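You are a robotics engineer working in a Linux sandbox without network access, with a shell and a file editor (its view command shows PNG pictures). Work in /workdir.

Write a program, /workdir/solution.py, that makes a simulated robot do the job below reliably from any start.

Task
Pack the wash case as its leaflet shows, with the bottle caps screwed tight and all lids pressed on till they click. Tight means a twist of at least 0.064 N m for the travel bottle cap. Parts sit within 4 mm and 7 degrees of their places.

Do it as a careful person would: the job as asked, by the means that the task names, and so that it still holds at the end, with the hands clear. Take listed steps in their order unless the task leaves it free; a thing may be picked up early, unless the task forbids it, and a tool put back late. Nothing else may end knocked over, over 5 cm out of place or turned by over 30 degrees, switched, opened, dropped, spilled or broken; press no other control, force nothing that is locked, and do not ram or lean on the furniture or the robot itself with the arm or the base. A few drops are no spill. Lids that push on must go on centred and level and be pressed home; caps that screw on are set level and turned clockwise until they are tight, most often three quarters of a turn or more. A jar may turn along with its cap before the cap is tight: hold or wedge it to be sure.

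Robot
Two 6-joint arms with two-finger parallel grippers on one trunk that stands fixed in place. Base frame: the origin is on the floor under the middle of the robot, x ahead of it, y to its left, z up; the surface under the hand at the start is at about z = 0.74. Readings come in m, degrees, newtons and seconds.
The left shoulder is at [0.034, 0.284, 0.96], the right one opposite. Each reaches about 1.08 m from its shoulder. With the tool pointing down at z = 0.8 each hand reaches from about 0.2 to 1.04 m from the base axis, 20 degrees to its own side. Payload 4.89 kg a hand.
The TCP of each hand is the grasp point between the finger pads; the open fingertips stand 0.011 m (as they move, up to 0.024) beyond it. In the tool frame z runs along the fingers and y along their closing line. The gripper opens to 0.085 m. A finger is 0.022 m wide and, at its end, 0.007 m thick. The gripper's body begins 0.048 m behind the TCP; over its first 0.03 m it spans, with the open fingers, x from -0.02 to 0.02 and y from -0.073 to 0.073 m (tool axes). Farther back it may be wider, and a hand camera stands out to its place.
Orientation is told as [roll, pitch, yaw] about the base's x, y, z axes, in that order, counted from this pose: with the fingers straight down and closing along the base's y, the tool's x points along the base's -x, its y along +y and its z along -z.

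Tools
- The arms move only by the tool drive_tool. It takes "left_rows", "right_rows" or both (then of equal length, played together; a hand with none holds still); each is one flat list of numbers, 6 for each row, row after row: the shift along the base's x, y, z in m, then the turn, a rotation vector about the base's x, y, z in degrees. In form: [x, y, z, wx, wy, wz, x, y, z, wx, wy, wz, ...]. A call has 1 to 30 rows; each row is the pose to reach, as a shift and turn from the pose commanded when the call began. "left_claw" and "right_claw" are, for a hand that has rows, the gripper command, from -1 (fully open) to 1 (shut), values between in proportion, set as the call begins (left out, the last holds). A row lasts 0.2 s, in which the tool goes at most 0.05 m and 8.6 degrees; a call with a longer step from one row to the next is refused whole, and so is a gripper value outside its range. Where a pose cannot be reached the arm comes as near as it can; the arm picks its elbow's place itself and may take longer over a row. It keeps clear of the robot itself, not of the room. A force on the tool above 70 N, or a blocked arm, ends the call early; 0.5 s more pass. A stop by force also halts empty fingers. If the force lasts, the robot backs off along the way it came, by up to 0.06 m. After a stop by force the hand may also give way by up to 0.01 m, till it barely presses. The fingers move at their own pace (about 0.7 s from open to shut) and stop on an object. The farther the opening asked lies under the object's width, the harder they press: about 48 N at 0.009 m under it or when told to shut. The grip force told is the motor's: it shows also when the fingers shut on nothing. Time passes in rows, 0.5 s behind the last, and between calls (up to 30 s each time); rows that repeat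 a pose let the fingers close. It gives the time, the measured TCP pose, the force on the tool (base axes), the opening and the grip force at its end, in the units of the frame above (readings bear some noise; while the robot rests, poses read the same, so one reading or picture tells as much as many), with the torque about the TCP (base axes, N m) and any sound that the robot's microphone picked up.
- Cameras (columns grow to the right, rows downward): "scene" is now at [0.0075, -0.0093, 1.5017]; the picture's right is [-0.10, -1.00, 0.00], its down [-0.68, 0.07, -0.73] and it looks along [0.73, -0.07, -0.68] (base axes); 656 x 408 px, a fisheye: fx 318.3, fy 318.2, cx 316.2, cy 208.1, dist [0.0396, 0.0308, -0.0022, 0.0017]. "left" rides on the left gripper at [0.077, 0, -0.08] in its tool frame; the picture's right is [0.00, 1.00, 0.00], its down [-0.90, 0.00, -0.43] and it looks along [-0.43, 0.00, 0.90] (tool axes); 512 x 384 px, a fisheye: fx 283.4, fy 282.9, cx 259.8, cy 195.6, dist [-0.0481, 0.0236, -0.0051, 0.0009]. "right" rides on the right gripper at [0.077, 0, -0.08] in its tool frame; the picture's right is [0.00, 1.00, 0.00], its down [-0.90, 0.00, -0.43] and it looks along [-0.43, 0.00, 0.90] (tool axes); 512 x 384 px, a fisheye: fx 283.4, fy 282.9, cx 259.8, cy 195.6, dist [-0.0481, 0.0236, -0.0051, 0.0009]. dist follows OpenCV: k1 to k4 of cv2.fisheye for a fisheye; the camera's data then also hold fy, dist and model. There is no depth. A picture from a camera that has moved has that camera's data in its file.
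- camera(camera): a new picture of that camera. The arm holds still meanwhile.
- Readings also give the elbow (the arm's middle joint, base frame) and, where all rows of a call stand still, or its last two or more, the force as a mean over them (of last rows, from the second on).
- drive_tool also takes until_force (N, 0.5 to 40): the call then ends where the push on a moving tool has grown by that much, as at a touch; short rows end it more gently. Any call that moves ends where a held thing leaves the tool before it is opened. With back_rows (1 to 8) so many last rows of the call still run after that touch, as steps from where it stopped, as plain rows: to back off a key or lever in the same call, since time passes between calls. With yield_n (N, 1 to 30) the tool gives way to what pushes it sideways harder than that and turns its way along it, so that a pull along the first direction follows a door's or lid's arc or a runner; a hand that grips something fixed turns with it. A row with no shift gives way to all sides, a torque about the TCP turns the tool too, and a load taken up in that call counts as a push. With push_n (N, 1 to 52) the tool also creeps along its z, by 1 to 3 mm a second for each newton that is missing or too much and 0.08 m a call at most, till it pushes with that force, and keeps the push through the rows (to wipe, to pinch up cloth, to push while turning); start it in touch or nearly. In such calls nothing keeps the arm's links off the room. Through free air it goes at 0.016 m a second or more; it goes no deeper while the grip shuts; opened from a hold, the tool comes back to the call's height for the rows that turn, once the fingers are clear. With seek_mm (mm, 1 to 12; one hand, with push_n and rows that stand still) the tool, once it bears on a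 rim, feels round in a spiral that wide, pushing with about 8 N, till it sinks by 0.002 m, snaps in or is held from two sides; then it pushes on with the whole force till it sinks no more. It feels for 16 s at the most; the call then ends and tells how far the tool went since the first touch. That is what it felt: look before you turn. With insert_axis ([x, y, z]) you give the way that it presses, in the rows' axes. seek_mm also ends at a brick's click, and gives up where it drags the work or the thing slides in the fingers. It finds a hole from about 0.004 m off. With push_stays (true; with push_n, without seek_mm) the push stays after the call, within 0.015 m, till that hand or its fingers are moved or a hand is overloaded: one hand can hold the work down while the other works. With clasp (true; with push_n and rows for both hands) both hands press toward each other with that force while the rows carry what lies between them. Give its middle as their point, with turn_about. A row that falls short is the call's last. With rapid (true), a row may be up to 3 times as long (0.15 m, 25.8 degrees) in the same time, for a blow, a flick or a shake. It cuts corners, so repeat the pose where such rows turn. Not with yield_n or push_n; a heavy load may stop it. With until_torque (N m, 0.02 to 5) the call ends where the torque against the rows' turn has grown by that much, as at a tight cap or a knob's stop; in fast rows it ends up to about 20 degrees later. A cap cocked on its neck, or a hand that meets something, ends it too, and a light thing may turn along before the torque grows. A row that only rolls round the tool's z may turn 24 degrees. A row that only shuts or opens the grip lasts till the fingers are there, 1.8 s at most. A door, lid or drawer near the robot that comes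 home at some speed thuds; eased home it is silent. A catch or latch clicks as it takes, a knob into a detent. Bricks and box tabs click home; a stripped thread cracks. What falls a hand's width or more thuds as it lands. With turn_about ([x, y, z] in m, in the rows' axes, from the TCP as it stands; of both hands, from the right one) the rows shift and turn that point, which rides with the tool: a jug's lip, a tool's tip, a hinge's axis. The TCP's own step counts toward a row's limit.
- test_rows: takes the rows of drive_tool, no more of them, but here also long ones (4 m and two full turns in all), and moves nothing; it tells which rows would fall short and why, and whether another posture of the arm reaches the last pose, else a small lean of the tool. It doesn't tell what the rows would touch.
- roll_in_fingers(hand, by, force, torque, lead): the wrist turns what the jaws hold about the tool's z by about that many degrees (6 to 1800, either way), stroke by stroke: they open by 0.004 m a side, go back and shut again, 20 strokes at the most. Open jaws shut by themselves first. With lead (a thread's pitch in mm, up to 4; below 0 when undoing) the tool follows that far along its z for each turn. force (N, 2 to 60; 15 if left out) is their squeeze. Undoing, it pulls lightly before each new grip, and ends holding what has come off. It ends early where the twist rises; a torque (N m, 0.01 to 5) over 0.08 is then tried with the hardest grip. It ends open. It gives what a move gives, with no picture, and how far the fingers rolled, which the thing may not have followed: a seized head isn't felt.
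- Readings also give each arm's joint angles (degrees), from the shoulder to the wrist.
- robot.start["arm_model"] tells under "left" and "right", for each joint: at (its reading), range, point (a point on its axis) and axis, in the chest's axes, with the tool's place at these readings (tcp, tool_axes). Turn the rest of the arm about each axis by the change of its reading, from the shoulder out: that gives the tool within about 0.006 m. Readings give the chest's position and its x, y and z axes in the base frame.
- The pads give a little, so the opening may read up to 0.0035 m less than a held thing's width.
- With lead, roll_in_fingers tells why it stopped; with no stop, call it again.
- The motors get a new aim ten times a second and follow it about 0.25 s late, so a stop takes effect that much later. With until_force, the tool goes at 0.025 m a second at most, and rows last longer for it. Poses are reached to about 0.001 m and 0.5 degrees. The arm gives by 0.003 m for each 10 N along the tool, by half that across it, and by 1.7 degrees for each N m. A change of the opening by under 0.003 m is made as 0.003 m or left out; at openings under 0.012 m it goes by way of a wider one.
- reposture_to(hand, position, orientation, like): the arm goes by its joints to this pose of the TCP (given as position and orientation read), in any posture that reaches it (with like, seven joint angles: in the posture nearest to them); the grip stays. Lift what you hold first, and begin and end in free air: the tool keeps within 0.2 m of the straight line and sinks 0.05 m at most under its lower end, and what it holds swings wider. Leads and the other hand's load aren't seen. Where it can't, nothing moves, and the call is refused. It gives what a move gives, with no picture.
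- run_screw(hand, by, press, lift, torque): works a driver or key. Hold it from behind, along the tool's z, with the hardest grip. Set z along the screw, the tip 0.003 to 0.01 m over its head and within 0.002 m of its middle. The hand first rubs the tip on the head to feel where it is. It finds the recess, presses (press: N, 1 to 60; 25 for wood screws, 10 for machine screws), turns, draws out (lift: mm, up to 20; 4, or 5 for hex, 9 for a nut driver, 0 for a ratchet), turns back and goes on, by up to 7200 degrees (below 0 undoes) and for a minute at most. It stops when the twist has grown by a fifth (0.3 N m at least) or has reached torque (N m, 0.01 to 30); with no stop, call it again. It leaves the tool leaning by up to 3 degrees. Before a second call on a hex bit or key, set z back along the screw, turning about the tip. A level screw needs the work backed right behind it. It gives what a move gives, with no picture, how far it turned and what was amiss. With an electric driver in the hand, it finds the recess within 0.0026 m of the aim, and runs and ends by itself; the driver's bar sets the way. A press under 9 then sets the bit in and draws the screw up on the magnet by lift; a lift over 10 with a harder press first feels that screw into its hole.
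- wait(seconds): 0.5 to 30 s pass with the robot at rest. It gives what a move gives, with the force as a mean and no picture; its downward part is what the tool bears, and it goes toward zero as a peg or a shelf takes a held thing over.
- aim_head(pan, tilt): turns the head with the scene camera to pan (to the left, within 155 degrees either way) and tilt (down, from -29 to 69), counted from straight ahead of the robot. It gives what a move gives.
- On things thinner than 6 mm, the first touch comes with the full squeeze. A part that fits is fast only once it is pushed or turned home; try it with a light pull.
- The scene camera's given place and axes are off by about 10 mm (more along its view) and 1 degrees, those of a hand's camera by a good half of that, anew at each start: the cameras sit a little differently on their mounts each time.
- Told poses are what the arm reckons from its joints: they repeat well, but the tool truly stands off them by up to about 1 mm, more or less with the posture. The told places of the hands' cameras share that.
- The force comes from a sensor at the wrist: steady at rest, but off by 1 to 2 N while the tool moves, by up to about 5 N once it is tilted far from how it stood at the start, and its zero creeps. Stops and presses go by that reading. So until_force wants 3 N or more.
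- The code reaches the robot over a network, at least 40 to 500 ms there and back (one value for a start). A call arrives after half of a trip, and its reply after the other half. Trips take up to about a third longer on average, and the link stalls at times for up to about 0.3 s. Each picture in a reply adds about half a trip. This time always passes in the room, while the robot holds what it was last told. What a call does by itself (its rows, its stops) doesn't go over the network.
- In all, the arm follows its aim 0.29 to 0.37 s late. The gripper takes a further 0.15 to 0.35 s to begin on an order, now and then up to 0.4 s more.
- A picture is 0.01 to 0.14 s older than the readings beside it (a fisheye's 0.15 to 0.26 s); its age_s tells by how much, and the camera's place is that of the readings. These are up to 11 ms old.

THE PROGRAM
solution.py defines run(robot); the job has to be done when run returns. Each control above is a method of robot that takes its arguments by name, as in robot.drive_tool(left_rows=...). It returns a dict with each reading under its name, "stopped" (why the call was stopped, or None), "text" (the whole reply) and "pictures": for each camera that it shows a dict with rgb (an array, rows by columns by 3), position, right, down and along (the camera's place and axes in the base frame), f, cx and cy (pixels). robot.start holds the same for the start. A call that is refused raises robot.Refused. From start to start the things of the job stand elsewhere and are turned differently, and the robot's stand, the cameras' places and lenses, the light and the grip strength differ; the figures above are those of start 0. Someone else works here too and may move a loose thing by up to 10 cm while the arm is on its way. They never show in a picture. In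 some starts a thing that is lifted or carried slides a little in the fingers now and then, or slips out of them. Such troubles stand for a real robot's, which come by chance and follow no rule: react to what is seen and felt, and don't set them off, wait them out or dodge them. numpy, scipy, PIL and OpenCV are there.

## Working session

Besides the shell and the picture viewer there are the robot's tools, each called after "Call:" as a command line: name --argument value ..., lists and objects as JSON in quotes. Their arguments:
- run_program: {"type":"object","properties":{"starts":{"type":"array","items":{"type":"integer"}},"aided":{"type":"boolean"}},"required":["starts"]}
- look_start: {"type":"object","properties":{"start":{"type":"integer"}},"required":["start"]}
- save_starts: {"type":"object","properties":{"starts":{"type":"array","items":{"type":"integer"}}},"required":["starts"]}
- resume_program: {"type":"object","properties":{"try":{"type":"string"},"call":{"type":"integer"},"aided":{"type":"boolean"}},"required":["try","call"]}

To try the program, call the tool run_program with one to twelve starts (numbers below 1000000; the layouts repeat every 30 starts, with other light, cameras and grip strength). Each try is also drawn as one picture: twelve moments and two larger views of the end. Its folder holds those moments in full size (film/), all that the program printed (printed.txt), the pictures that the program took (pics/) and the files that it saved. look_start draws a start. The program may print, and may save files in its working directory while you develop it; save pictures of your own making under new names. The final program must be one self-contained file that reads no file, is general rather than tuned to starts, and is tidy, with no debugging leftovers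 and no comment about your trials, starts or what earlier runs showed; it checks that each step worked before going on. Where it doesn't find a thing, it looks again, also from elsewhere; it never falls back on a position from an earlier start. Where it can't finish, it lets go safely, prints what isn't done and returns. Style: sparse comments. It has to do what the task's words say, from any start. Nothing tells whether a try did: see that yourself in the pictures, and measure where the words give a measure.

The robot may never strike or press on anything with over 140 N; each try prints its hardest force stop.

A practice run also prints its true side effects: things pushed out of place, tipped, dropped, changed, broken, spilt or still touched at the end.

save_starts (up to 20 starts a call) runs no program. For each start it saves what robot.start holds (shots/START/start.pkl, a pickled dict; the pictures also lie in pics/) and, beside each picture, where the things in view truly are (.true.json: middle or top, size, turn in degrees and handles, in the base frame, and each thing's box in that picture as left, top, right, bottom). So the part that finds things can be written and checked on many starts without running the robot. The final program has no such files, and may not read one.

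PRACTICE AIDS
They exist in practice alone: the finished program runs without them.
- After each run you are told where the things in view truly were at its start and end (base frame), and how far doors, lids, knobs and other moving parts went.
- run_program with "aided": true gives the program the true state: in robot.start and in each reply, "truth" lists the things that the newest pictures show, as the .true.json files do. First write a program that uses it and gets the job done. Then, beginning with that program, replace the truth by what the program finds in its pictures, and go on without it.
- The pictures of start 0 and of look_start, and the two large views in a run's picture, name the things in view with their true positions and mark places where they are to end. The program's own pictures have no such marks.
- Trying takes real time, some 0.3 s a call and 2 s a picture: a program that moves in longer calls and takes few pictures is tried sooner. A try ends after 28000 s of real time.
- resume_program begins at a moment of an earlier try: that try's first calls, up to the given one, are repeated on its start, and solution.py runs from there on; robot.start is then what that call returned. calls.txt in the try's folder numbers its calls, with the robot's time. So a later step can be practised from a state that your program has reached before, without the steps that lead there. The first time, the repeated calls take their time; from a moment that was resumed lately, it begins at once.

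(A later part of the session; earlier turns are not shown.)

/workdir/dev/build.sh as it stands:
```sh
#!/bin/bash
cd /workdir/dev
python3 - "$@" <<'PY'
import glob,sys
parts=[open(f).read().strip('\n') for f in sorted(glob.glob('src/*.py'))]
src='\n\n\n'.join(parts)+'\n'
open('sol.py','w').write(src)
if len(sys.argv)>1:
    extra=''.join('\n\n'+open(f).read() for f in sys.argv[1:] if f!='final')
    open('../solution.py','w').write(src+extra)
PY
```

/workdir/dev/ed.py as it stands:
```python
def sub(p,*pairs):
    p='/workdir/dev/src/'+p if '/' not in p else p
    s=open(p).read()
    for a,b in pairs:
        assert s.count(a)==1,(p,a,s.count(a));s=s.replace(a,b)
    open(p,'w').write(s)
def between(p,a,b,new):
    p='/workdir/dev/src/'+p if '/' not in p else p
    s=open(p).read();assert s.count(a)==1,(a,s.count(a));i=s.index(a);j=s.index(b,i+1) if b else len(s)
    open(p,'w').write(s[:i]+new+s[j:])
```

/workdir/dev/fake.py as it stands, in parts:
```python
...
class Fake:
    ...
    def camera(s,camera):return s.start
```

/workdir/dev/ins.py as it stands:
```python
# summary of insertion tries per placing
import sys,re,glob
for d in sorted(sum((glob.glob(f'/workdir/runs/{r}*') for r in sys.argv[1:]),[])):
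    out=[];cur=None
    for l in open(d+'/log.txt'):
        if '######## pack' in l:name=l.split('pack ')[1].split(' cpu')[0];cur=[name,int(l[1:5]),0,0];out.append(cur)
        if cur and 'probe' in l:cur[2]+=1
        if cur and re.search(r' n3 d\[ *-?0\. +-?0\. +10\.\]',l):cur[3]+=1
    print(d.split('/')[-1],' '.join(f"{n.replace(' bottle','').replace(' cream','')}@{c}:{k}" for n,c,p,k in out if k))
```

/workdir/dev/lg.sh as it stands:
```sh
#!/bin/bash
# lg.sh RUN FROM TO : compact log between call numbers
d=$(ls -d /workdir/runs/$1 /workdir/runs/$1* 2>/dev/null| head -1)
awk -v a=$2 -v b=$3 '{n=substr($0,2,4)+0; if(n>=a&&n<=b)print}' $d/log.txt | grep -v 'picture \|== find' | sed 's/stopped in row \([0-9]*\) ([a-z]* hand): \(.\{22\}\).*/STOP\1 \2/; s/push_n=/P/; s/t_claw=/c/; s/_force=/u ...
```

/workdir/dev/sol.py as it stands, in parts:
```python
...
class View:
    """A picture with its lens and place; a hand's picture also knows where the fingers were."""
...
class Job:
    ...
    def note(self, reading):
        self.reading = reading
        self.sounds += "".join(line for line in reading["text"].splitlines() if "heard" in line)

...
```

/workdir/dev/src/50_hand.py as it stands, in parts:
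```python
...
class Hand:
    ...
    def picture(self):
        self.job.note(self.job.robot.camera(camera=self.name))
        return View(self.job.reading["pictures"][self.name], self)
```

Call:
run_program --starts '[3,9,5,10,17,20]' --aided true

```text
start 3: the program crashed; ended at 6 s after 3 calls; force stops 0; side effects: none; picture: runs/021_start3/film.png
truly, at the start (base frame, m): wash case middle [0.809, -0.029, 0.757], turned -73.0 degrees; shampoo bottle middle [0.646, 0.126, 0.781], turned 119.0 degrees; shower gel bottle middle [0.73, 0.286, 0.781], turned 105.0 degrees; conditioner bottle middle [0.712, 0.207, 0.781], turned 98.0 degrees; day cream pot middle [0.647, 0.023, 0.754], turned 118.0 degrees; night cream pot middle [0.623, 0.194, 0.754], turned 80.0 degrees; toothbrush tube middle [0.997, 0.371, 0.789], turned -5.0 degrees; travel soap dish middle [0.626, -0.11, 0.749], turned -88.0 degrees; guest soap middle [0.696, -0.24, 0.752], turned -142.0 degrees; travel bottle cap middle [0.805, 0.38, 0.75], turned -39.0 degrees; travel bottle cap middle [0.825, 0.152, 0.75], turned -102.0 degrees; travel bottle cap middle [0.888, 0.148, 0.75], turned -163.0 degrees; cream pot lid middle [0.873, 0.248, 0.748], turned -118.0 degrees; cream pot lid middle [0.663, 0.398, 0.748], turned 160.0 degrees; soap dish lid middle [0.659, -0.402, 0.751], turned -114.0 degrees; wash case lid middle [0.941, -0.347, 0.797], turned 37.0 degrees
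truly, at the end (base frame, m): wash case middle [0.809, -0.029, 0.757], turned -73.0 degrees; shampoo bottle middle [0.646, 0.126, 0.781], turned 119.0 degrees; shower gel bottle middle [0.73, 0.286, 0.781], turned 105.0 degrees; conditioner bottle middle [0.712, 0.207, 0.781], turned 98.0 degrees; day cream pot middle [0.647, 0.023, 0.754], turned 118.0 degrees; night cream pot middle [0.623, 0.194, 0.754], turned 80.0 degrees; toothbrush tube middle [0.997, 0.371, 0.789], turned -5.0 degrees; travel soap dish middle [0.626, -0.11, 0.749], turned -88.0 degrees; guest soap middle [0.696, -0.24, 0.752], turned -142.0 degrees; travel bottle cap middle [0.805, 0.38, 0.75], turned -39.0 degrees; travel bottle cap middle [0.825, 0.152, 0.75], turned -102.0 degrees; travel bottle cap middle [0.888, 0.148, 0.75], turned -163.0 degrees; cream pot lid middle [0.873, 0.248, 0.748], turned -118.0 degrees; cream pot lid middle [0.663, 0.398, 0.748], turned 160.0 degrees; soap dish lid middle [0.659, -0.402, 0.751], turned -114.0 degrees; wash case lid middle [0.941, -0.347, 0.797], turned 37.0 degrees
Traceback (most recent call last):
  File "solution.py", line 1671, in run
    try: _run(Spy(robot))
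         ~~~~^^^^^^^^^^^^
  File "solution.py", line 1517, in run
    job.survey()
    ~~~~~~~~~~^^
  File "solution.py", line 1168, in survey
    views += self.calibrate(hand, first)
             ~~~~~~~~~~~~~~^^^^^^^^^^^^^
  File "solution.py", line 1596, in g
    r = f(self, *a, **k)
  File "solution.py", line 1179, in calibrate
    far = [view for x, y in spots for view in self.view_of(hand, (world.table @ upright(x, y))[:3, 3], 0.33)]
                                              ~~~~~~~~~~~~^^^^^^^^^^^^^^^^^^^^^^^^^^^^^^^^^^^^^^^^^^^^^^^^^^
  File "solution.py", line 1152, in view_of
    return [hand.picture()]
            ~~~~~~~~~~~~^^
  File "solution.py", line 1596, in g
    r = f(self, *a, **k)
  File "solution.py", line 1011, in picture
    return View(self.job.reading["pictures"][self.name], self)
  File "solution.py", line 275, in __init__
    self.tool, self.opening = hand.pose, hand.opening
                              ^^^^^^^^^
  File "solution.py", line 883, in pose
    return tool_pose(self.read("position"), *self.read("orientation")[::-1])
                     ~~~~~~~~~^^^^^^^^^^^^
  File "solution.py", line 879, in read
    return np.asarray(self.job.reading[f"{self.name}_{key}"], float)
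                      ~~~~~~~~~~~~~~~~^^^^^^^^^^^^^^^^^^^^^^
KeyError: 'right_position'

During handling of the above exception, another exception occurred:

Traceback (most recent call last):
  File "solution.py", line 1673, in run
    log(traceback.format_exc()); raise
    ~~~^^^^^^^^^^^^^^^^^^^^^^^^
  File "solution.py", line 1535, in log
    t = G.job.reading['time_s'] if G.job else 0
        ~~~~~~~~~~~~~^^^^^^^^^^
KeyError: 'time_s'

start 9: the program crashed; ended at 5 s after 3 calls; force stops 0; side effects: none; picture: runs/021_start9/film.png
truly, at the start (base frame, m): wash case middle [0.812, 0.047, 0.757], turned 180.0 degrees; shampoo bottle middle [0.863, 0.217, 0.781], turned 55.0 degrees; shower gel bottle middle [0.777, 0.339, 0.781], turned -119.0 degrees; conditioner bottle middle [0.737, 0.446, 0.781], turned 153.0 degrees; day cream pot middle [0.817, 0.412, 0.754], turned -68.0 degrees; night cream pot middle [0.647, 0.001, 0.754], turned 127.0 degrees; toothbrush tube middle [0.633, 0.464, 0.789], turned 64.0 degrees; travel soap dish middle [0.623, -0.213, 0.749], turned -76.0 degrees; guest soap middle [0.711, -0.224, 0.752], turned -50.0 degrees; travel bottle cap middle [0.885, 0.376, 0.75], turned 44.0 degrees; travel bottle cap middle [0.895, 0.157, 0.75], turned -100.0 degrees; travel bottle cap middle [0.7, 0.182, 0.75], turned 4.0 degrees; cream pot lid middle [0.668, 0.334, 0.748], turned 148.0 degrees; cream pot lid middle [0.765, 0.276, 0.748], turned 176.0 degrees; soap dish lid middle [0.677, -0.431, 0.751], turned -173.0 degrees; wash case lid middle [0.866, -0.329, 0.797], turned 87.0 degrees
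truly, at the end (base frame, m): wash case middle [0.812, 0.047, 0.757], turned 180.0 degrees; shampoo bottle middle [0.863, 0.217, 0.781], turned 55.0 degrees; shower gel bottle middle [0.777, 0.339, 0.781], turned -119.0 degrees; conditioner bottle middle [0.737, 0.446, 0.781], turned 153.0 degrees; day cream pot middle [0.817, 0.412, 0.754], turned -68.0 degrees; night cream pot middle [0.647, 0.001, 0.754], turned 127.0 degrees; toothbrush tube middle [0.633, 0.464, 0.789], turned 64.0 degrees; travel soap dish middle [0.623, -0.213, 0.749], turned -76.0 degrees; guest soap middle [0.711, -0.224, 0.752], turned -50.0 degrees; travel bottle cap middle [0.885, 0.376, 0.75], turned 44.0 degrees; travel bottle cap middle [0.895, 0.157, 0.75], turned -100.0 degrees; travel bottle cap middle [0.7, 0.182, 0.75], turned 4.0 degrees; cream pot lid middle [0.668, 0.334, 0.748], turned 148.0 degrees; cream pot lid middle [0.765, 0.276, 0.748], turned 176.0 degrees; soap dish lid middle [0.677, -0.431, 0.751], turned -173.0 degrees; wash case lid middle [0.866, -0.329, 0.797], turned 87.0 degrees
Traceback (most recent call last):
  File "solution.py", line 1671, in run
    try: _run(Spy(robot))
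         ~~~~^^^^^^^^^^^^
  File "solution.py", line 1517, in run
    job.survey()
    ~~~~~~~~~~^^
  File "solution.py", line 1168, in survey
    views += self.calibrate(hand, first)
             ~~~~~~~~~~~~~~^^^^^^^^^^^^^
  File "solution.py", line 1596, in g
    r = f(self, *a, **k)
  File "solution.py", line 1179, in calibrate
    far = [view for x, y in spots for view in self.view_of(hand, (world.table @ upright(x, y))[:3, 3], 0.33)]
                                              ~~~~~~~~~~~~^^^^^^^^^^^^^^^^^^^^^^^^^^^^^^^^^^^^^^^^^^^^^^^^^^
  File "solution.py", line 1152, in view_of
    return [hand.picture()]
            ~~~~~~~~~~~~^^
  File "solution.py", line 1596, in g
    r = f(self, *a, **k)
  File "solution.py", line 1011, in picture
    return View(self.job.reading["pictures"][self.name], self)
  File "solution.py", line 275, in __init__
    self.tool, self.opening = hand.pose, hand.opening
                              ^^^^^^^^^
  File "solution.py", line 883, in pose
    return tool_pose(self.read("position"), *self.read("orientation")[::-1])
                     ~~~~~~~~~^^^^^^^^^^^^
  File "solution.py", line 879, in read
    return np.asarray(self.job.reading[f"{self.name}_{key}"], float)
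                      ~~~~~~~~~~~~~~~~^^^^^^^^^^^^^^^^^^^^^^
KeyError: 'right_position'

During handling of the above exception, another exception occurred:

Traceback (most recent call last):
  File "solution.py", line 1673, in run
    log(traceback.format_exc()); raise
    ~~~^^^^^^^^^^^^^^^^^^^^^^^^
  File "solution.py", line 1535, in log
    t = G.job.reading['time_s'] if G.job else 0
        ~~~~~~~~~~~~~^^^^^^^^^^
KeyError: 'time_s'

start 5: the program crashed; ended at 5 s after 3 calls; force stops 0; side effects: none; picture: runs/021_start5/film.png
truly, at the start (base frame, m): wash case middle [0.788, 0.103, 0.757], turned -175.0 degrees; shampoo bottle middle [0.905, -0.052, 0.781], turned -89.0 degrees; shower gel bottle middle [0.748, 0.427, 0.781], turned -31.0 degrees; conditioner bottle middle [0.885, 0.353, 0.781], turned -104.0 degrees; day cream pot middle [0.891, 0.235, 0.754], turned -36.0 degrees; night cream pot middle [0.993, 0.297, 0.754], turned -168.0 degrees; toothbrush tube middle [0.829, 0.336, 0.789], turned 124.0 degrees; travel soap dish middle [0.669, -0.092, 0.749], turned -127.0 degrees; guest soap middle [0.848, -0.145, 0.752], turned -167.0 degrees; travel bottle cap middle [0.842, -0.053, 0.75], turned 27.0 degrees; travel bottle cap middle [0.71, 0.345, 0.75], turned -116.0 degrees; travel bottle cap middle [0.823, 0.255, 0.75], turned 27.0 degrees; cream pot lid middle [0.674, 0.265, 0.748], turned -154.0 degrees; cream pot lid middle [0.613, 0.134, 0.748], turned -173.0 degrees; soap dish lid middle [0.687, -0.358, 0.751], turned 148.0 degrees; wash case lid middle [0.954, -0.389, 0.797], turned -91.0 degrees
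truly, at the end (base frame, m): wash case middle [0.788, 0.103, 0.757], turned -175.0 degrees; shampoo bottle middle [0.905, -0.052, 0.781], turned -89.0 degrees; shower gel bottle middle [0.748, 0.427, 0.781], turned -31.0 degrees; conditioner bottle middle [0.885, 0.353, 0.781], turned -104.0 degrees; day cream pot middle [0.891, 0.235, 0.754], turned -36.0 degrees; night cream pot middle [0.993, 0.297, 0.754], turned -168.0 degrees; toothbrush tube middle [0.829, 0.336, 0.789], turned 124.0 degrees; travel soap dish middle [0.669, -0.092, 0.749], turned -127.0 degrees; guest soap middle [0.848, -0.145, 0.752], turned -167.0 degrees; travel bottle cap middle [0.842, -0.053, 0.75], turned 27.0 degrees; travel bottle cap middle [0.71, 0.345, 0.75], turned -116.0 degrees; travel bottle cap middle [0.823, 0.255, 0.75], turned 27.0 degrees; cream pot lid middle [0.674, 0.265, 0.748], turned -154.0 degrees; cream pot lid middle [0.613, 0.134, 0.748], turned -173.0 degrees; soap dish lid middle [0.687, -0.358, 0.751], turned 148.0 degrees; wash case lid middle [0.954, -0.389, 0.797], turned -91.0 degrees
Traceback (most recent call last):
  File "solution.py", line 1671, in run
    try: _run(Spy(robot))
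         ~~~~^^^^^^^^^^^^
  File "solution.py", line 1517, in run
    job.survey()
    ~~~~~~~~~~^^
  File "solution.py", line 1168, in survey
    views += self.calibrate(hand, first)
             ~~~~~~~~~~~~~~^^^^^^^^^^^^^
  File "solution.py", line 1596, in g
    r = f(self, *a, **k)
  File "solution.py", line 1179, in calibrate
    far = [view for x, y in spots for view in self.view_of(hand, (world.table @ upright(x, y))[:3, 3], 0.33)]
                                              ~~~~~~~~~~~~^^^^^^^^^^^^^^^^^^^^^^^^^^^^^^^^^^^^^^^^^^^^^^^^^^
  File "solution.py", line 1152, in view_of
    return [hand.picture()]
            ~~~~~~~~~~~~^^
  File "solution.py", line 1596, in g
    r = f(self, *a, **k)
  File "solution.py", line 1011, in picture
    return View(self.job.reading["pictures"][self.name], self)
  File "solution.py", line 275, in __init__
    self.tool, self.opening = hand.pose, hand.opening
                              ^^^^^^^^^
  File "solution.py", line 883, in pose
    return tool_pose(self.read("position"), *self.read("orientation")[::-1])
                     ~~~~~~~~~^^^^^^^^^^^^
  File "solution.py", line 879, in read
    return np.asarray(self.job.reading[f"{self.name}_{key}"], float)
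                      ~~~~~~~~~~~~~~~~^^^^^^^^^^^^^^^^^^^^^^
KeyError: 'right_position'

During handling of the above exception, another exception occurred:

Traceback (most recent call last):
  File "solution.py", line 1673, in run
    log(traceback.format_exc()); raise
    ~~~^^^^^^^^^^^^^^^^^^^^^^^^
  File "solution.py", line 1535, in log
    t = G.job.reading['time_s'] if G.job else 0
        ~~~~~~~~~~~~~^^^^^^^^^^
KeyError: 'time_s'

start 10: the program crashed; ended at 6 s after 3 calls; force stops 0; side effects: none; picture: runs/021_start10/film.png
truly, at the start (base frame, m): wash case middle [0.858, 0.086, 0.757], turned 175.0 degrees; shampoo bottle middle [0.928, 0.231, 0.781], turned 143.0 degrees; shower gel bottle middle [0.774, 0.35, 0.781], turned -46.0 degrees; conditioner bottle middle [1.01, 0.323, 0.781], turned -74.0 degrees; day cream pot middle [0.679, 0.455, 0.754], turned 117.0 degrees; night cream pot middle [0.666, 0.06, 0.754], turned -133.0 degrees; toothbrush tube middle [0.664, 0.297, 0.789], turned 129.0 degrees; travel soap dish middle [0.696, -0.116, 0.749], turned -21.0 degrees; guest soap middle [0.817, -0.118, 0.752], turned -105.0 degrees; travel bottle cap middle [0.859, 0.21, 0.75], turned 34.0 degrees; travel bottle cap middle [0.833, 0.425, 0.75], turned 35.0 degrees; travel bottle cap middle [0.921, 0.363, 0.75], turned -99.0 degrees; cream pot lid middle [0.784, 0.236, 0.748], turned 105.0 degrees; cream pot lid middle [0.936, 0.461, 0.748], turned 179.0 degrees; soap dish lid middle [0.679, -0.293, 0.751], turned -159.0 degrees; wash case lid middle [0.943, -0.301, 0.797], turned 117.0 degrees
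truly, at the end (base frame, m): wash case middle [0.858, 0.086, 0.757], turned 175.0 degrees; shampoo bottle middle [0.928, 0.231, 0.781], turned 143.0 degrees; shower gel bottle middle [0.774, 0.35, 0.781], turned -46.0 degrees; conditioner bottle middle [1.01, 0.323, 0.781], turned -74.0 degrees; day cream pot middle [0.679, 0.455, 0.754], turned 117.0 degrees; night cream pot middle [0.666, 0.06, 0.754], turned -133.0 degrees; toothbrush tube middle [0.664, 0.297, 0.789], turned 129.0 degrees; travel soap dish middle [0.696, -0.116, 0.749], turned -21.0 degrees; guest soap middle [0.817, -0.118, 0.752], turned -105.0 degrees; travel bottle cap middle [0.859, 0.21, 0.75], turned 34.0 degrees; travel bottle cap middle [0.833, 0.425, 0.75], turned 35.0 degrees; travel bottle cap middle [0.921, 0.363, 0.75], turned -99.0 degrees; cream pot lid middle [0.784, 0.236, 0.748], turned 105.0 degrees; cream pot lid middle [0.936, 0.461, 0.748], turned 179.0 degrees; soap dish lid middle [0.679, -0.293, 0.751], turned -159.0 degrees; wash case lid middle [0.943, -0.301, 0.797], turned 117.0 degrees
Traceback (most recent call last):
  File "solution.py", line 1671, in run
    try: _run(Spy(robot))
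         ~~~~^^^^^^^^^^^^
  File "solution.py", line 1517, in run
    job.survey()
    ~~~~~~~~~~^^
  File "solution.py", line 1168, in survey
    views += self.calibrate(hand, first)
             ~~~~~~~~~~~~~~^^^^^^^^^^^^^
  File "solution.py", line 1596, in g
    r = f(self, *a, **k)
  File "solution.py", line 1179, in calibrate
    far = [view for x, y in spots for view in self.view_of(hand, (world.table @ upright(x, y))[:3, 3], 0.33)]
                                              ~~~~~~~~~~~~^^^^^^^^^^^^^^^^^^^^^^^^^^^^^^^^^^^^^^^^^^^^^^^^^^
  File "solution.py", line 1152, in view_of
    return [hand.picture()]
            ~~~~~~~~~~~~^^
  File "solution.py", line 1596, in g
    r = f(self, *a, **k)
  File "solution.py", line 1011, in picture
    return View(self.job.reading["pictures"][self.name], self)
  File "solution.py", line 275, in __init__
    self.tool, self.opening = hand.pose, hand.opening
                              ^^^^^^^^^
  File "solution.py", line 883, in pose
    return tool_pose(self.read("position"), *self.read("orientation")[::-1])
                     ~~~~~~~~~^^^^^^^^^^^^
  File "solution.py", line 879, in read
    return np.asarray(self.job.reading[f"{self.name}_{key}"], float)
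                      ~~~~~~~~~~~~~~~~^^^^^^^^^^^^^^^^^^^^^^
KeyError: 'right_position'

During handling of the above exception, another exception occurred:

Traceback (most recent call last):
  File "solution.py", line 1673, in run
    log(traceback.format_exc()); raise
    ~~~^^^^^^^^^^^^^^^^^^^^^^^^
  File "solution.py", line 1535, in log
    t = G.job.reading['time_s'] if G.job else 0
        ~~~~~~~~~~~~~^^^^^^^^^^
KeyError: 'time_s'

start 17: the program crashed; ended at 6 s after 3 calls; force stops 0; side effects: none; picture: runs/021_start17/film.png
truly, at the start (base frame, m): wash case middle [0.887, -0.078, 0.757], turned 89.0 degrees; shampoo bottle middle [0.9, 0.325, 0.781], turned 120.0 degrees; shower gel bottle middle [1.013, 0.357, 0.781], turned -100.0 degrees; conditioner bottle middle [0.868, 0.251, 0.781], turned -156.0 degrees; day cream pot middle [0.789, 0.422, 0.754], turned -153.0 degrees; night cream pot middle [0.733, -0.053, 0.754], turned 155.0 degrees; toothbrush tube middle [0.751, 0.108, 0.789], turned -161.0 degrees; travel soap dish middle [0.76, -0.21, 0.749], turned -80.0 degrees; guest soap middle [0.679, -0.194, 0.752], turned -65.0 degrees; travel bottle cap middle [1.055, 0.285, 0.75], turned 39.0 degrees; travel bottle cap middle [0.721, 0.041, 0.75], turned 179.0 degrees; travel bottle cap middle [0.684, 0.372, 0.75], turned -54.0 degrees; cream pot lid middle [0.873, 0.144, 0.748], turned 21.0 degrees; cream pot lid middle [0.751, 0.178, 0.748], turned 46.0 degrees; soap dish lid middle [0.782, -0.376, 0.751], turned 73.0 degrees; wash case lid middle [0.948, -0.427, 0.797], turned -106.0 degrees
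truly, at the end (base frame, m): wash case middle [0.887, -0.078, 0.757], turned 89.0 degrees; shampoo bottle middle [0.9, 0.325, 0.781], turned 120.0 degrees; shower gel bottle middle [1.013, 0.357, 0.781], turned -100.0 degrees; conditioner bottle middle [0.868, 0.251, 0.781], turned -156.0 degrees; night cream pot middle [0.733, -0.053, 0.754], turned 155.0 degrees; toothbrush tube middle [0.751, 0.108, 0.789], turned -161.0 degrees; travel soap dish middle [0.76, -0.21, 0.749], turned -80.0 degrees; guest soap middle [0.679, -0.194, 0.752], turned -65.0 degrees; travel bottle cap middle [1.055, 0.285, 0.75], turned 39.0 degrees; travel bottle cap middle [0.721, 0.041, 0.75], turned 179.0 degrees; travel bottle cap middle [0.684, 0.372, 0.75], turned -54.0 degrees; cream pot lid middle [0.873, 0.144, 0.748], turned 21.0 degrees; cream pot lid middle [0.751, 0.178, 0.748], turned 46.0 degrees; soap dish lid middle [0.782, -0.376, 0.751], turned 73.0 degrees; wash case lid middle [0.948, -0.427, 0.797], turned -106.0 degrees; wash case leaflet middle [1.101, -0.02, 0.873], turned -93.0 degrees
Traceback (most recent call last):
  File "solution.py", line 1671, in run
    try: _run(Spy(robot))
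         ~~~~^^^^^^^^^^^^
  File "solution.py", line 1517, in run
    job.survey()
    ~~~~~~~~~~^^
  File "solution.py", line 1168, in survey
    views += self.calibrate(hand, first)
             ~~~~~~~~~~~~~~^^^^^^^^^^^^^
  File "solution.py", line 1596, in g
    r = f(self, *a, **k)
  File "solution.py", line 1179, in calibrate
    far = [view for x, y in spots for view in self.view_of(hand, (world.table @ upright(x, y))[:3, 3], 0.33)]
                                              ~~~~~~~~~~~~^^^^^^^^^^^^^^^^^^^^^^^^^^^^^^^^^^^^^^^^^^^^^^^^^^
  File "solution.py", line 1152, in view_of
    return [hand.picture()]
            ~~~~~~~~~~~~^^
  File "solution.py", line 1596, in g
    r = f(self, *a, **k)
  File "solution.py", line 1011, in picture
    return View(self.job.reading["pictures"][self.name], self)
  File "solution.py", line 275, in __init__
    self.tool, self.opening = hand.pose, hand.opening
                              ^^^^^^^^^
  File "solution.py", line 883, in pose
    return tool_pose(self.read("position"), *self.read("orientation")[::-1])
                     ~~~~~~~~~^^^^^^^^^^^^
  File "solution.py", line 879, in read
    return np.asarray(self.job.reading[f"{self.name}_{key}"], float)
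                      ~~~~~~~~~~~~~~~~^^^^^^^^^^^^^^^^^^^^^^
KeyError: 'right_position'

During handling of the above exception, another exception occurred:

Traceback (most recent call last):
  File "solution.py", line 1673, in run
    log(traceback.format_exc()); raise
    ~~~^^^^^^^^^^^^^^^^^^^^^^^^
  File "solution.py", line 1535, in log
    t = G.job.reading['time_s'] if G.job else 0
        ~~~~~~~~~~~~~^^^^^^^^^^
KeyError: 'time_s'

start 20: the program crashed; ended at 5 s after 3 calls; force stops 0; side effects: none; picture: runs/021_start20/film.png
truly, at the start (base frame, m): wash case middle [0.809, -0.031, 0.757], turned -179.0 degrees; shampoo bottle middle [0.901, 0.105, 0.781], turned 41.0 degrees; shower gel bottle middle [1.084, 0.382, 0.781], turned -116.0 degrees; conditioner bottle middle [0.853, 0.454, 0.781], turned 147.0 degrees; day cream pot middle [0.792, 0.569, 0.754], turned -132.0 degrees; night cream pot middle [0.952, 0.388, 0.754], turned -93.0 degrees; toothbrush tube middle [0.663, 0.347, 0.789], turned -81.0 degrees; travel soap dish middle [0.627, -0.061, 0.749], turned -125.0 degrees; guest soap middle [0.636, -0.184, 0.752], turned 158.0 degrees; travel bottle cap middle [0.846, 0.267, 0.75], turned 39.0 degrees; travel bottle cap middle [0.762, 0.363, 0.75], turned -46.0 degrees; travel bottle cap middle [0.727, 0.188, 0.75], turned -33.0 degrees; cream pot lid middle [0.619, 0.232, 0.748], turned -14.0 degrees; cream pot lid middle [0.648, 0.105, 0.748], turned -92.0 degrees; soap dish lid middle [0.727, -0.328, 0.751], turned 72.0 degrees; wash case lid middle [0.913, -0.258, 0.797], turned -114.0 degrees
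truly, at the end (base frame, m): wash case middle [0.809, -0.031, 0.757], turned -179.0 degrees; shampoo bottle middle [0.901, 0.105, 0.781], turned 41.0 degrees; shower gel bottle middle [1.084, 0.382, 0.781], turned -116.0 degrees; conditioner bottle middle [0.853, 0.454, 0.781], turned 147.0 degrees; day cream pot middle [0.792, 0.569, 0.754], turned -132.0 degrees; night cream pot middle [0.952, 0.388, 0.754], turned -93.0 degrees; toothbrush tube middle [0.663, 0.347, 0.789], turned -81.0 degrees; travel soap dish middle [0.627, -0.061, 0.749], turned -125.0 degrees; guest soap middle [0.636, -0.184, 0.752], turned 158.0 degrees; travel bottle cap middle [0.846, 0.267, 0.75], turned 39.0 degrees; travel bottle cap middle [0.762, 0.363, 0.75], turned -46.0 degrees; travel bottle cap middle [0.727, 0.188, 0.75], turned -33.0 degrees; cream pot lid middle [0.619, 0.232, 0.748], turned -14.0 degrees; cream pot lid middle [0.648, 0.105, 0.748], turned -92.0 degrees; soap dish lid middle [0.727, -0.328, 0.751], turned 72.0 degrees; wash case lid middle [0.913, -0.258, 0.797], turned -114.0 degrees
Traceback (most recent call last):
  File "solution.py", line 1671, in run
    try: _run(Spy(robot))
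         ~~~~^^^^^^^^^^^^
  File "solution.py", line 1517, in run
    job.survey()
    ~~~~~~~~~~^^
  File "solution.py", line 1168, in survey
    views += self.calibrate(hand, first)
             ~~~~~~~~~~~~~~^^^^^^^^^^^^^
  File "solution.py", line 1596, in g
    r = f(self, *a, **k)
  File "solution.py", line 1179, in calibrate
    far = [view for x, y in spots for view in self.view_of(hand, (world.table @ upright(x, y))[:3, 3], 0.33)]
                                              ~~~~~~~~~~~~^^^^^^^^^^^^^^^^^^^^^^^^^^^^^^^^^^^^^^^^^^^^^^^^^^
  File "solution.py", line 1152, in view_of
    return [hand.picture()]
            ~~~~~~~~~~~~^^
  File "solution.py", line 1596, in g
    r = f(self, *a, **k)
  File "solution.py", line 1011, in picture
    return View(self.job.reading["pictures"][self.name], self)
  File "solution.py", line 275, in __init__
    self.tool, self.opening = hand.pose, hand.opening
                              ^^^^^^^^^
  File "solution.py", line 883, in pose
    return tool_pose(self.read("position"), *self.read("orientation")[::-1])
                     ~~~~~~~~~^^^^^^^^^^^^
  File "solution.py", line 879, in read
    return np.asarray(self.job.reading[f"{self.name}_{key}"], float)
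                      ~~~~~~~~~~~~~~~~^^^^^^^^^^^^^^^^^^^^^^
KeyError: 'right_position'

During handling of the above exception, another exception occurred:

Traceback (most recent call last):
  File "solution.py", line 1673, in run
    log(traceback.format_exc()); raise
    ~~~^^^^^^^^^^^^^^^^^^^^^^^^
  File "solution.py", line 1535, in log
    t = G.job.reading['time_s'] if G.job else 0
        ~~~~~~~~~~~~~^^^^^^^^^^
KeyError: 'time_s'
```

```bash
cd /workdir/dev; python3 - <<'E'
from ed import *
sub('50_hand.py',('''        self.job.note(self.job.robot.camera(camera=self.name))
        return View(self.job.reading["pictures"][self.name], self)''','''        return View(self.job.robot.camera(camera=self.name)["pictures"][self.name], self)'''))
E
./build.sh x_debug.py; rm -rf ../runs/021_*
```

```text
(no output)
```

Call:
run_program --starts '[3]' --aided true

```text
start 3: the program ran to its end; ended at 1302 s after 694 calls; force stops 0; side effects: none; picture: runs/022_start3/film.png
truly, at the start (base frame, m): wash case middle [0.809, -0.029, 0.757], turned -73.0 degrees; shampoo bottle middle [0.646, 0.126, 0.781], turned 119.0 degrees; shower gel bottle middle [0.73, 0.286, 0.781], turned 105.0 degrees; conditioner bottle middle [0.712, 0.207, 0.781], turned 98.0 degrees; day cream pot middle [0.647, 0.023, 0.754], turned 118.0 degrees; night cream pot middle [0.623, 0.194, 0.754], turned 80.0 degrees; toothbrush tube middle [0.997, 0.371, 0.789], turned -5.0 degrees; travel soap dish middle [0.626, -0.11, 0.749], turned -88.0 degrees; guest soap middle [0.696, -0.24, 0.752], turned -142.0 degrees; travel bottle cap middle [0.805, 0.38, 0.75], turned -39.0 degrees; travel bottle cap middle [0.825, 0.152, 0.75], turned -102.0 degrees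; travel bottle cap middle [0.888, 0.148, 0.75], turned -163.0 degrees; cream pot lid middle [0.873, 0.248, 0.748], turned -118.0 degrees; cream pot lid middle [0.663, 0.398, 0.748], turned 160.0 degrees; soap dish lid middle [0.659, -0.402, 0.751], turned -114.0 degrees; wash case lid middle [0.941, -0.347, 0.797], turned 37.0 degrees
truly, at the end (base frame, m): wash case middle [0.806, -0.015, 0.757], turned -74.0 degrees; shampoo bottle middle [0.817, 0.065, 0.789], turned 45.0 degrees; shower gel bottle middle [0.831, 0.014, 0.789], turned 72.0 degrees; conditioner bottle middle [0.846, -0.035, 0.789], turned -146.0 degrees; day cream pot middle [0.756, 0.048, 0.779], turned 83.0 degrees; night cream pot middle [0.772, -0.006, 0.779], turned 137.0 degrees; toothbrush tube middle [0.859, -0.082, 0.794], turned -108.0 degrees; travel soap dish middle [0.792, -0.075, 0.775], turned -74.0 degrees; guest soap middle [0.794, -0.075, 0.783], turned 106.0 degrees; travel bottle cap middle [0.831, 0.014, 0.828], turned 128.0 degrees; travel bottle cap middle [0.846, -0.035, 0.828], turned 170.0 degrees; travel bottle cap middle [0.817, 0.065, 0.828], turned -136.0 degrees; cream pot lid middle [0.756, 0.048, 0.795], turned -62.0 degrees; cream pot lid middle [0.772, -0.006, 0.795], turned 146.0 degrees; soap dish lid middle [0.792, -0.075, 0.789], turned 106.0 degrees; wash case lid middle [0.803, -0.002, 0.826], turned -74.0 degrees
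[371] the soap dish cannot be put in as it is held; trying again
[388] the soap dish cannot be put in as it is held; trying again
[400] the soap dish slipped out of the fingers; trying again
[516] the soap dish lid does not go in; trying again
[614] the wash case lid does not click home; trying again
[625] the wash case lid does not click home; trying again
[636] the wash case lid does not click home; trying again
[647] the wash case lid does not click home; trying again
[658] the wash case lid does not click home; trying again
[669] the wash case lid does not click home; trying again
[680] the wash case lid does not click home; trying again
[691] the wash case lid does not click home; giving up
[691] Stopped: the wash case lid does not click home.
[693] Not done: wash case lid.
time 1301.8 calls 693 cpu 39 VERDICT BAD soap:[3.  0.6 0. ] wash case lid:[-3. 13.  5.] caps [539, 540, 540]
```

```bash
cd /workdir/dev; python3 ins.py 022; grep -n "SLID\|PRINT" ../runs/022_start3/log.txt | cut -c1-120 | head -20; ./lg.sh 022_start3 358 420 'fit '
```

```text
022_start3 soap dish lid@447:12 wash case lid@569:1
60:[  43   80.4]    SLID? [ 0.99 -0.    2.3 ] [0.  0.9 0. ]
602:[ 371  743.7] PRINT the soap dish cannot be put in as it is held; trying again
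633:[ 388  775.6] PRINT the soap dish cannot be put in as it is held; trying again
654:[ 400  797.4] PRINT the soap dish slipped out of the fingers; trying again
844:[ 516 1001.0] PRINT the soap dish lid does not go in; trying again
963:[ 590 1132.6]    SLID? [0.08 0.   1.92] [ 0.  0. -0.]
995:[ 614 1175.2] PRINT the wash case lid does not click home; trying again
1010:[ 625 1192.7] PRINT the wash case lid does not click home; trying again
1025:[ 636 1210.2] PRINT the wash case lid does not click home; trying again
1040:[ 647 1227.5] PRINT the wash case lid does not click home; trying again
1055:[ 658 1244.9] PRINT the wash case lid does not click home; trying again
1070:[ 669 1262.2] PRINT the wash case lid does not click home; trying again
1085:[ 680 1279.8] PRINT the wash case lid does not click home; trying again
1100:[ 691 1297.1] PRINT the wash case lid does not click home; giving up
1101:[ 691 1297.1] PRINT Stopped: the wash case lid does not click home.
1105:[ 693 1301.8] PRINT Not done: wash case lid.
358 l n21 d[-0.19 -0.09 -93.49] w[-0.03 -0.06 -0.07] uf7 -> p [642.4 -109.3 787.7] o [0.1 12.2 2.1] F [-0.6 0.7 -0.5] T [-0.12, -0.06, 0.05] g85.3/0 
359 errs wash case:[0.67 -0.19 0. 0.36]
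360 l n1 d[-0.95 0.67 0.] w[-0.03 -0.06 -0.04] -> p [641.3 -108.5 787.6] o [0.1 11.8 1.7] F [-1.5 0.6 -0.1] T [-0.1, -0.16, 0.01] g85.3/0 
361 l n6 d[-0.02 -0.02 -18.96] w[-0.03 0.06 0.06] uf7 -> p [641.5 -108.3 768.4] o [0.1 11.9 1.7] F [-1.1 0.7 -0.1] T [-0.14, -0.13, 0.01] g85.3/0 
362 l n5 d[0. 0. 0.] w[0. 0. 0.] c-0.541 -> p [641.8 -108.5 769.7] o [0. 11.8 1.7] F [-1.4 1.2 2.5] T [-0.05, -0.17, 0.02] g72.8/42 
363 == place left
363 == set_down left 
364 l n7 d[0. 0. 129.08] w[-0. 0. -0.01] -> p [641.6 -108.4 897.8] o [0.1 11.8 1.7] F [-0.7 0.1 -1.4] T [-0.03, -0.06, -0.02] g72.8/41 
365 l n4 d[25.09 15.86 -0.03] w[-0.05 -0.12 -1.93] -> p [666.6 -93. 897.8] o [0.1 11.7 -0.2] F [-0.1 0.9 -0.9] T [-0.14, 0.03, -0.01] g72.8/42 
366 errs wash case:[0.67 -0.19 0. 0.36] soap dish:[0.1 0.68 -0.68 -0.06]
367 l n25 d[-0.03 0.12 -120.03] w[-0.03 0.03 0.02] uf5 -> p [666.5 -92.3 778.4] o [0.1 11.7 -0.2] F [-0.4 0.8 -0.8] T [-0.14, -0.02, 0.02] g72.8/42 
368 l n10 d[-0. -0.09 -14.21] w[-0.03 0.03 0.02] uf5 -> p [666.7 -92.3 769.8] o [0. 11.9 -0.2] F [-1.5 0.3 -0.7] T [-0.04, -0.16, 0.0] g72.8/41 STOP9 the force on the tool 
369 l n5 d[0. 0. 0.] w[0. 0. 0.] c-0.835 -> p [666.7 -92.3 769.8] o [0. 11.9 -0.2] F [-1.1 0.5 -0.6] T [-0.07, -0.11, 0.01] g78.5/0 
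370 l n8 d[0. 0. 113.73] w[0. 0. 0.] -> p [666.5 -92.5 883.3] o [0. 11.9 -0.2] F [-0.5 0.6 -1.9] T [-0.12, 0.01, -0.01] g78.5/0 
371 errs wash case:[0.67 -0.19 0. 0.36]
371 PRINT the soap dish cannot be put in as it is held; trying again
371 == pick soap dish left Hold(width=73.5, tips=11.5, yaw=90, aside=-15, cost=0.5) angles [-90. 12. 0.] cost 5.1
372 l n4 d[-0.45 0.39 -2.4] w[0. 0.1 0.2] c-1 -> p [666.2 -92.4 881.2] o [0. 11.9 0.3] F [-1. 0.2 -1.] T [-0.06, -0.07, 0.01] g85.3/0 
373 errs wash case:[0.67 -0.19 0. 0.36]
374 l n1 d[0.96 -0.38 0.] w[-0. 0.03 -0.13] -> p [666.9 -92.5 881.3] o [0. 11.9 0.3] F [-0.7 0.5 -0.8] T [-0.09, -0.06, 0.0] g85.3/0 
375 l n21 d[0.08 0.01 -93.44] w[-0. 0.03 -0.1] uf7 -> p [667.1 -92.3 787.6] o [0. 12. -0.2] F [-1.2 0.2 -0.9] T [-0.04, -0.12, 0.0] g85.3/0 
376 errs wash case:[0.67 -0.19 0. 0.36]
377 l n1 d[-0.89 0.79 0.] w[0. 0. 0.02] -> p [666. -92.4 787.7] o [0. 11.9 -0.2] F [-0.5 0.3 -0.4] T [-0.06, -0.03, 0.03] g85.3/0 
378 l n6 d[0.07 0.23 -18.97] w[0. 0.03 0.04] uf7 -> p [666.4 -91.5 768.8] o [0. 11.9 -0.2] F [-0.3 1.1 -0.6] T [-0.16, -0.03, 0.03] g85.3/0 
379 l n5 d[0. 0. 0.] w[0. 0. 0.] c-0.541 -> p [666.6 -91.6 769.7] o [0. 11.9 -0.3] F [-0.8 1.8 2.7] T [-0.03, -0.09, 0.01] g72.8/42 
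380 == place left
380 == set_down left 
381 l n7 d[0. 0. 128.96] w[-0. -0. 0.] -> p [666.3 -91.4 898.3] o [0. 11.9 -0.2] F [-0.3 0.8 -1.6] T [-0.11, 0.01, -0.01] g72.8/41 
382 l n4 d[0.21 -1.06 -0.18] w[-0. -0.05 0.] -> p [666.3 -92.8 897.9] o [0. 11.9 -0.2] F [-0.8 0.6 -1.5] T [-0.1, -0.06, 0.02] g72.8/41 
383 errs wash case:[0.67 -0.19 0. 0.36] soap dish:[0.75 0.85 -0.55 -0.07]
384 l n25 d[0.06 0.06 -120.06] w[-0. -0. 0.02] uf5 -> p [666.6 -92.8 777.8] o [0. 11.9 -0.2] F [-0.3 1. -1.] T [-0.16, 0.02, 0.03] g72.8/42 
385 l n10 d[-0.03 0.06 -14.03] w[-0. 0. 0.02] uf5 -> p [666.8 -93. 769.8] o [0. 11.9 -0.2] F [-0.6 1. 0.5] T [-0.09, -0.1, 0.01] g72.8/41 STOP9 the force on the tool 
386 l n5 d[0. 0. 0.] w[0. 0. 0.] c-0.835 -> p [666.7 -93. 769.8] o [0. 11.9 -0.2] F [-0.9 1.1 -0.7] T [-0.18, -0.11, 0.02] g78.5/0 
387 l n8 d[0. 0. 113.73] w[0. 0. 0.] -> p [666.4 -92.7 883.3] o [0. 11.9 -0.2] F [-0.3 1.1 -1.2] T [-0.18, 0.02, 0.01] g78.5/0 
388 errs wash case:[0.67 -0.19 0. 0.36]
388 PRINT the soap dish cannot be put in as it is held; trying again
388 == pick soap dish left Hold(width=73.5, tips=11.5, yaw=90, aside=-15, cost=0.5) angles [-90. 12. 0.] cost 5.1
389 l n4 d[-0.49 0.94 -2.4] w[0. 0.1 0.2] c-1 -> p [666.4 -91.7 881.] o [0. 11.9 0.3] F [-0.7 0.8 -0.4] T [-0.14, -0.06, 0.03] g85.3/0 
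390 errs wash case:[0.67 -0.19 0. 0.36]
391 l n1 d[0.85 -0.8 0.] w[-0. 0.03 -0.39] -> p [666.4 -92.8 881.] o [0. 11.9 -0.2] F [0.2 1. -1.] T [-0.15, 0.08, 0.02] g85.3/0 
392 l n21 d[0.21 0.03 -93.31] w[0. 0.03 -0.03] uf7 -> p [666.8 -92.6 788.] o [0. 11.9 -0.2] F [-0.7 0.9 -0.4] T [-0.17, -0.07, 0.0] g85.3/0 
393 errs wash case:[0.67 -0.19 0. 0.36]
394 l n1 d[-0.73 0.69 0.] w[0. 0.03 0.25] -> p [666.5 -91.7 787.6] o [0. 11.9 -0.2] F [-1. 0.1 -0.3] T [-0.05, -0.12, -0.01] g85.3/0 
395 l n6 d[-0.06 -0.08 -19.02] w[0. 0.03 0.05] uf7 -> p [666.4 -92.3 768.1] o [0. 11.9 -0.2] F [-0.7 0.6 -0.5] T [-0.13, -0.06, 0.03] g85.3/0 
396 l n5 d[0. 0. 0.] w[0. 0. 0.] c-0.541 -> p [666.5 -92.2 769.6] o [0. 12.1 0.1] F [-0.9 1.1 1.8] T [-0.23, -0.1, -0.01] g72.8/42 
397 == place left
398 l n7 d[0. 0. 129.07] w[0. 0. 0.] -> p [666.3 -91.8 865.8] o [-0.1 12. 0.1] F [-0.3 0.1 -0.9] T [-0.06, -0.01, -0.05] g66.0/0 STOP6 the held thing left th
399 l n22 d[99.37 -7.84 31.8] w[0.16 -0.12 -163.38] -> p [765.7 -99.8 897.7] o [-0.2 12. -163.2] F [-1.1 0.1 -0.1] T [-0.04, -0.13, -0.03] g66.0/0 
400 PRINT the soap dish slipped out of the fingers; trying again
401 l n24 d[-345.68 369.69 132.37] w[-17.16 -2.61 162.41] -> p [419.9 270.1 1029.6] o [0.2 0. -0.3] F [-1. -0.5 -0.2] T [0.03, -0.13, -0.03] g66.0/0 
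402 r n13 d[372.32 179.24 56.36] w[-0.01 0.03 24.09] -> p [793.1 -90.4 1085.2] o [0. 0. 24.5] F [0.2 0.1 -1.3] T [-0.03, 0.01, -0.02] g38.7/0 
403 errs wash case:[0.67 -0.19 0. 0.36]
403 == pick soap dish right Hold(width=73.5, tips=11.5, yaw=90, aside=15, cost=0.5) angles [-90. 0. 0.] cost 5.7
404 r n9 d[-151.57 -4.68 -206.79] w[0. 0. -27.09] c-1 -> p [641.1 -95.5 878.9] o [-0.1 -0.1 -2.7] F [1.6 -0.7 -0.9] T [0.13, 0.22, -0.01] g85.3/0 
405 errs wash case:[0.67 -0.19 0. 0.36]
406 r n1 d[-0.11 0.38 0.] w[0.03 0.03 -0.78] -> p [641.3 -94.2 879.1] o [-0.1 -0.1 -3.2] F [2.3 -0.8 -1.2] T [0.12, 0.32, -0.01] g85.3/0 
407 r n21 d[-0.11 -0.22 -93.25] w[0.03 0.03 -0.1] uf7 -> p [640.9 -95. 785.5] o [-0.1 -0.1 -3.2] F [1.2 -0.5 -0.4] T [0.1, 0.17, -0.04] g85.3/0 
408 errs wash case:[0.67 -0.19 0. 0.36]
409 r n1 d[0.01 1.07 0.] w[0.03 0.03 0.12] -> p [641.1 -94.2 785.7] o [-0.1 -0.1 -3.2] F [0.8 -0.4 -0.2] T [0.09, 0.13, -0.03] g85.3/0 
410 r n6 d[-0.05 0.1 -18.92] w[0.03 0.03 -0.03] uf7 -> p [640.9 -94.1 767.1] o [-0.1 -0.1 -3.2] F [0.5 -0.9 0.1] T [0.15, 0.07, -0.05] g85.3/0 
411 r n5 d[0. 0. 0.] w[0. 0. 0.] c-0.541 -> p [640.9 -93.9 767.4] o [0. -0.1 -3.2] F [-0.3 -1.2 3.6] T [0.13, -0.02, -0.05] g72.8/42 
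412 == place right
413 r n7 d[0. 0. 128.53] w[0. 0. -0.] -> p [640.7 -94. 895.5] o [0. -0.1 -3.2] F [1. -0.1 -1.4] T [0.03, 0.11, -0.05] g72.8/42 
414 r n6 d[142.31 -1.4 -0.03] w[0.03 -0.05 19.76] -> p [782.9 -95.2 894.8] o [0.1 -0.1 16.2] F [0.7 -0.9 -0.6] T [0.13, 0.1, -0.03] g72.8/42 
415 errs wash case:[-0.48 0.07 0. 0.5] shower gel bottle:[-2.19 1.16 0.5] soap dish:[-1.18 0.26 -0.35 0.06]
416 r n1 d[-0.91 0.15 0.18] w[-0.03 -0.01 0.23] -> p [782.2 -95.3 895.5] o [0.1 -0.2 16.7] F [0.6 0. -0.6] T [0.04, 0.06, -0.06] g72.8/42 
417 r n8 d[-0.01 0.04 -70.03] w[-0.04 0.02 -0.02] -> p [781.9 -95.4 825.3] o [0.1 -0.1 16.7] F [0.5 -1.4 -0.6] T [0.22, 0.07, -0.01] g72.8/42 
418 errs wash case:[-0.57 -0.16 0. 0.43] soap dish:[-1.22 0.18 0.15 0.56]
419 r n6 d[-0.09 -0.12 -19.97] w[-0.03 -0.01 -0.09] uf6 -> p [781.8 -95.4 805.7] o [0.1 -0.2 16.7] F [0.8 -0.6 -0.2] T [0.13, 0.1, -0.02] g72.8/42 
420 r n2 d[0.06 0.01 -1.59] w[-0.04 0.02 -0.04] -> p [781.8 -95.2 804.] o [0.1 -0.2 16.7] F [0.8 -0.7 -0.2] T [0.13, 0.11, -0.03] g72.8/42 
```

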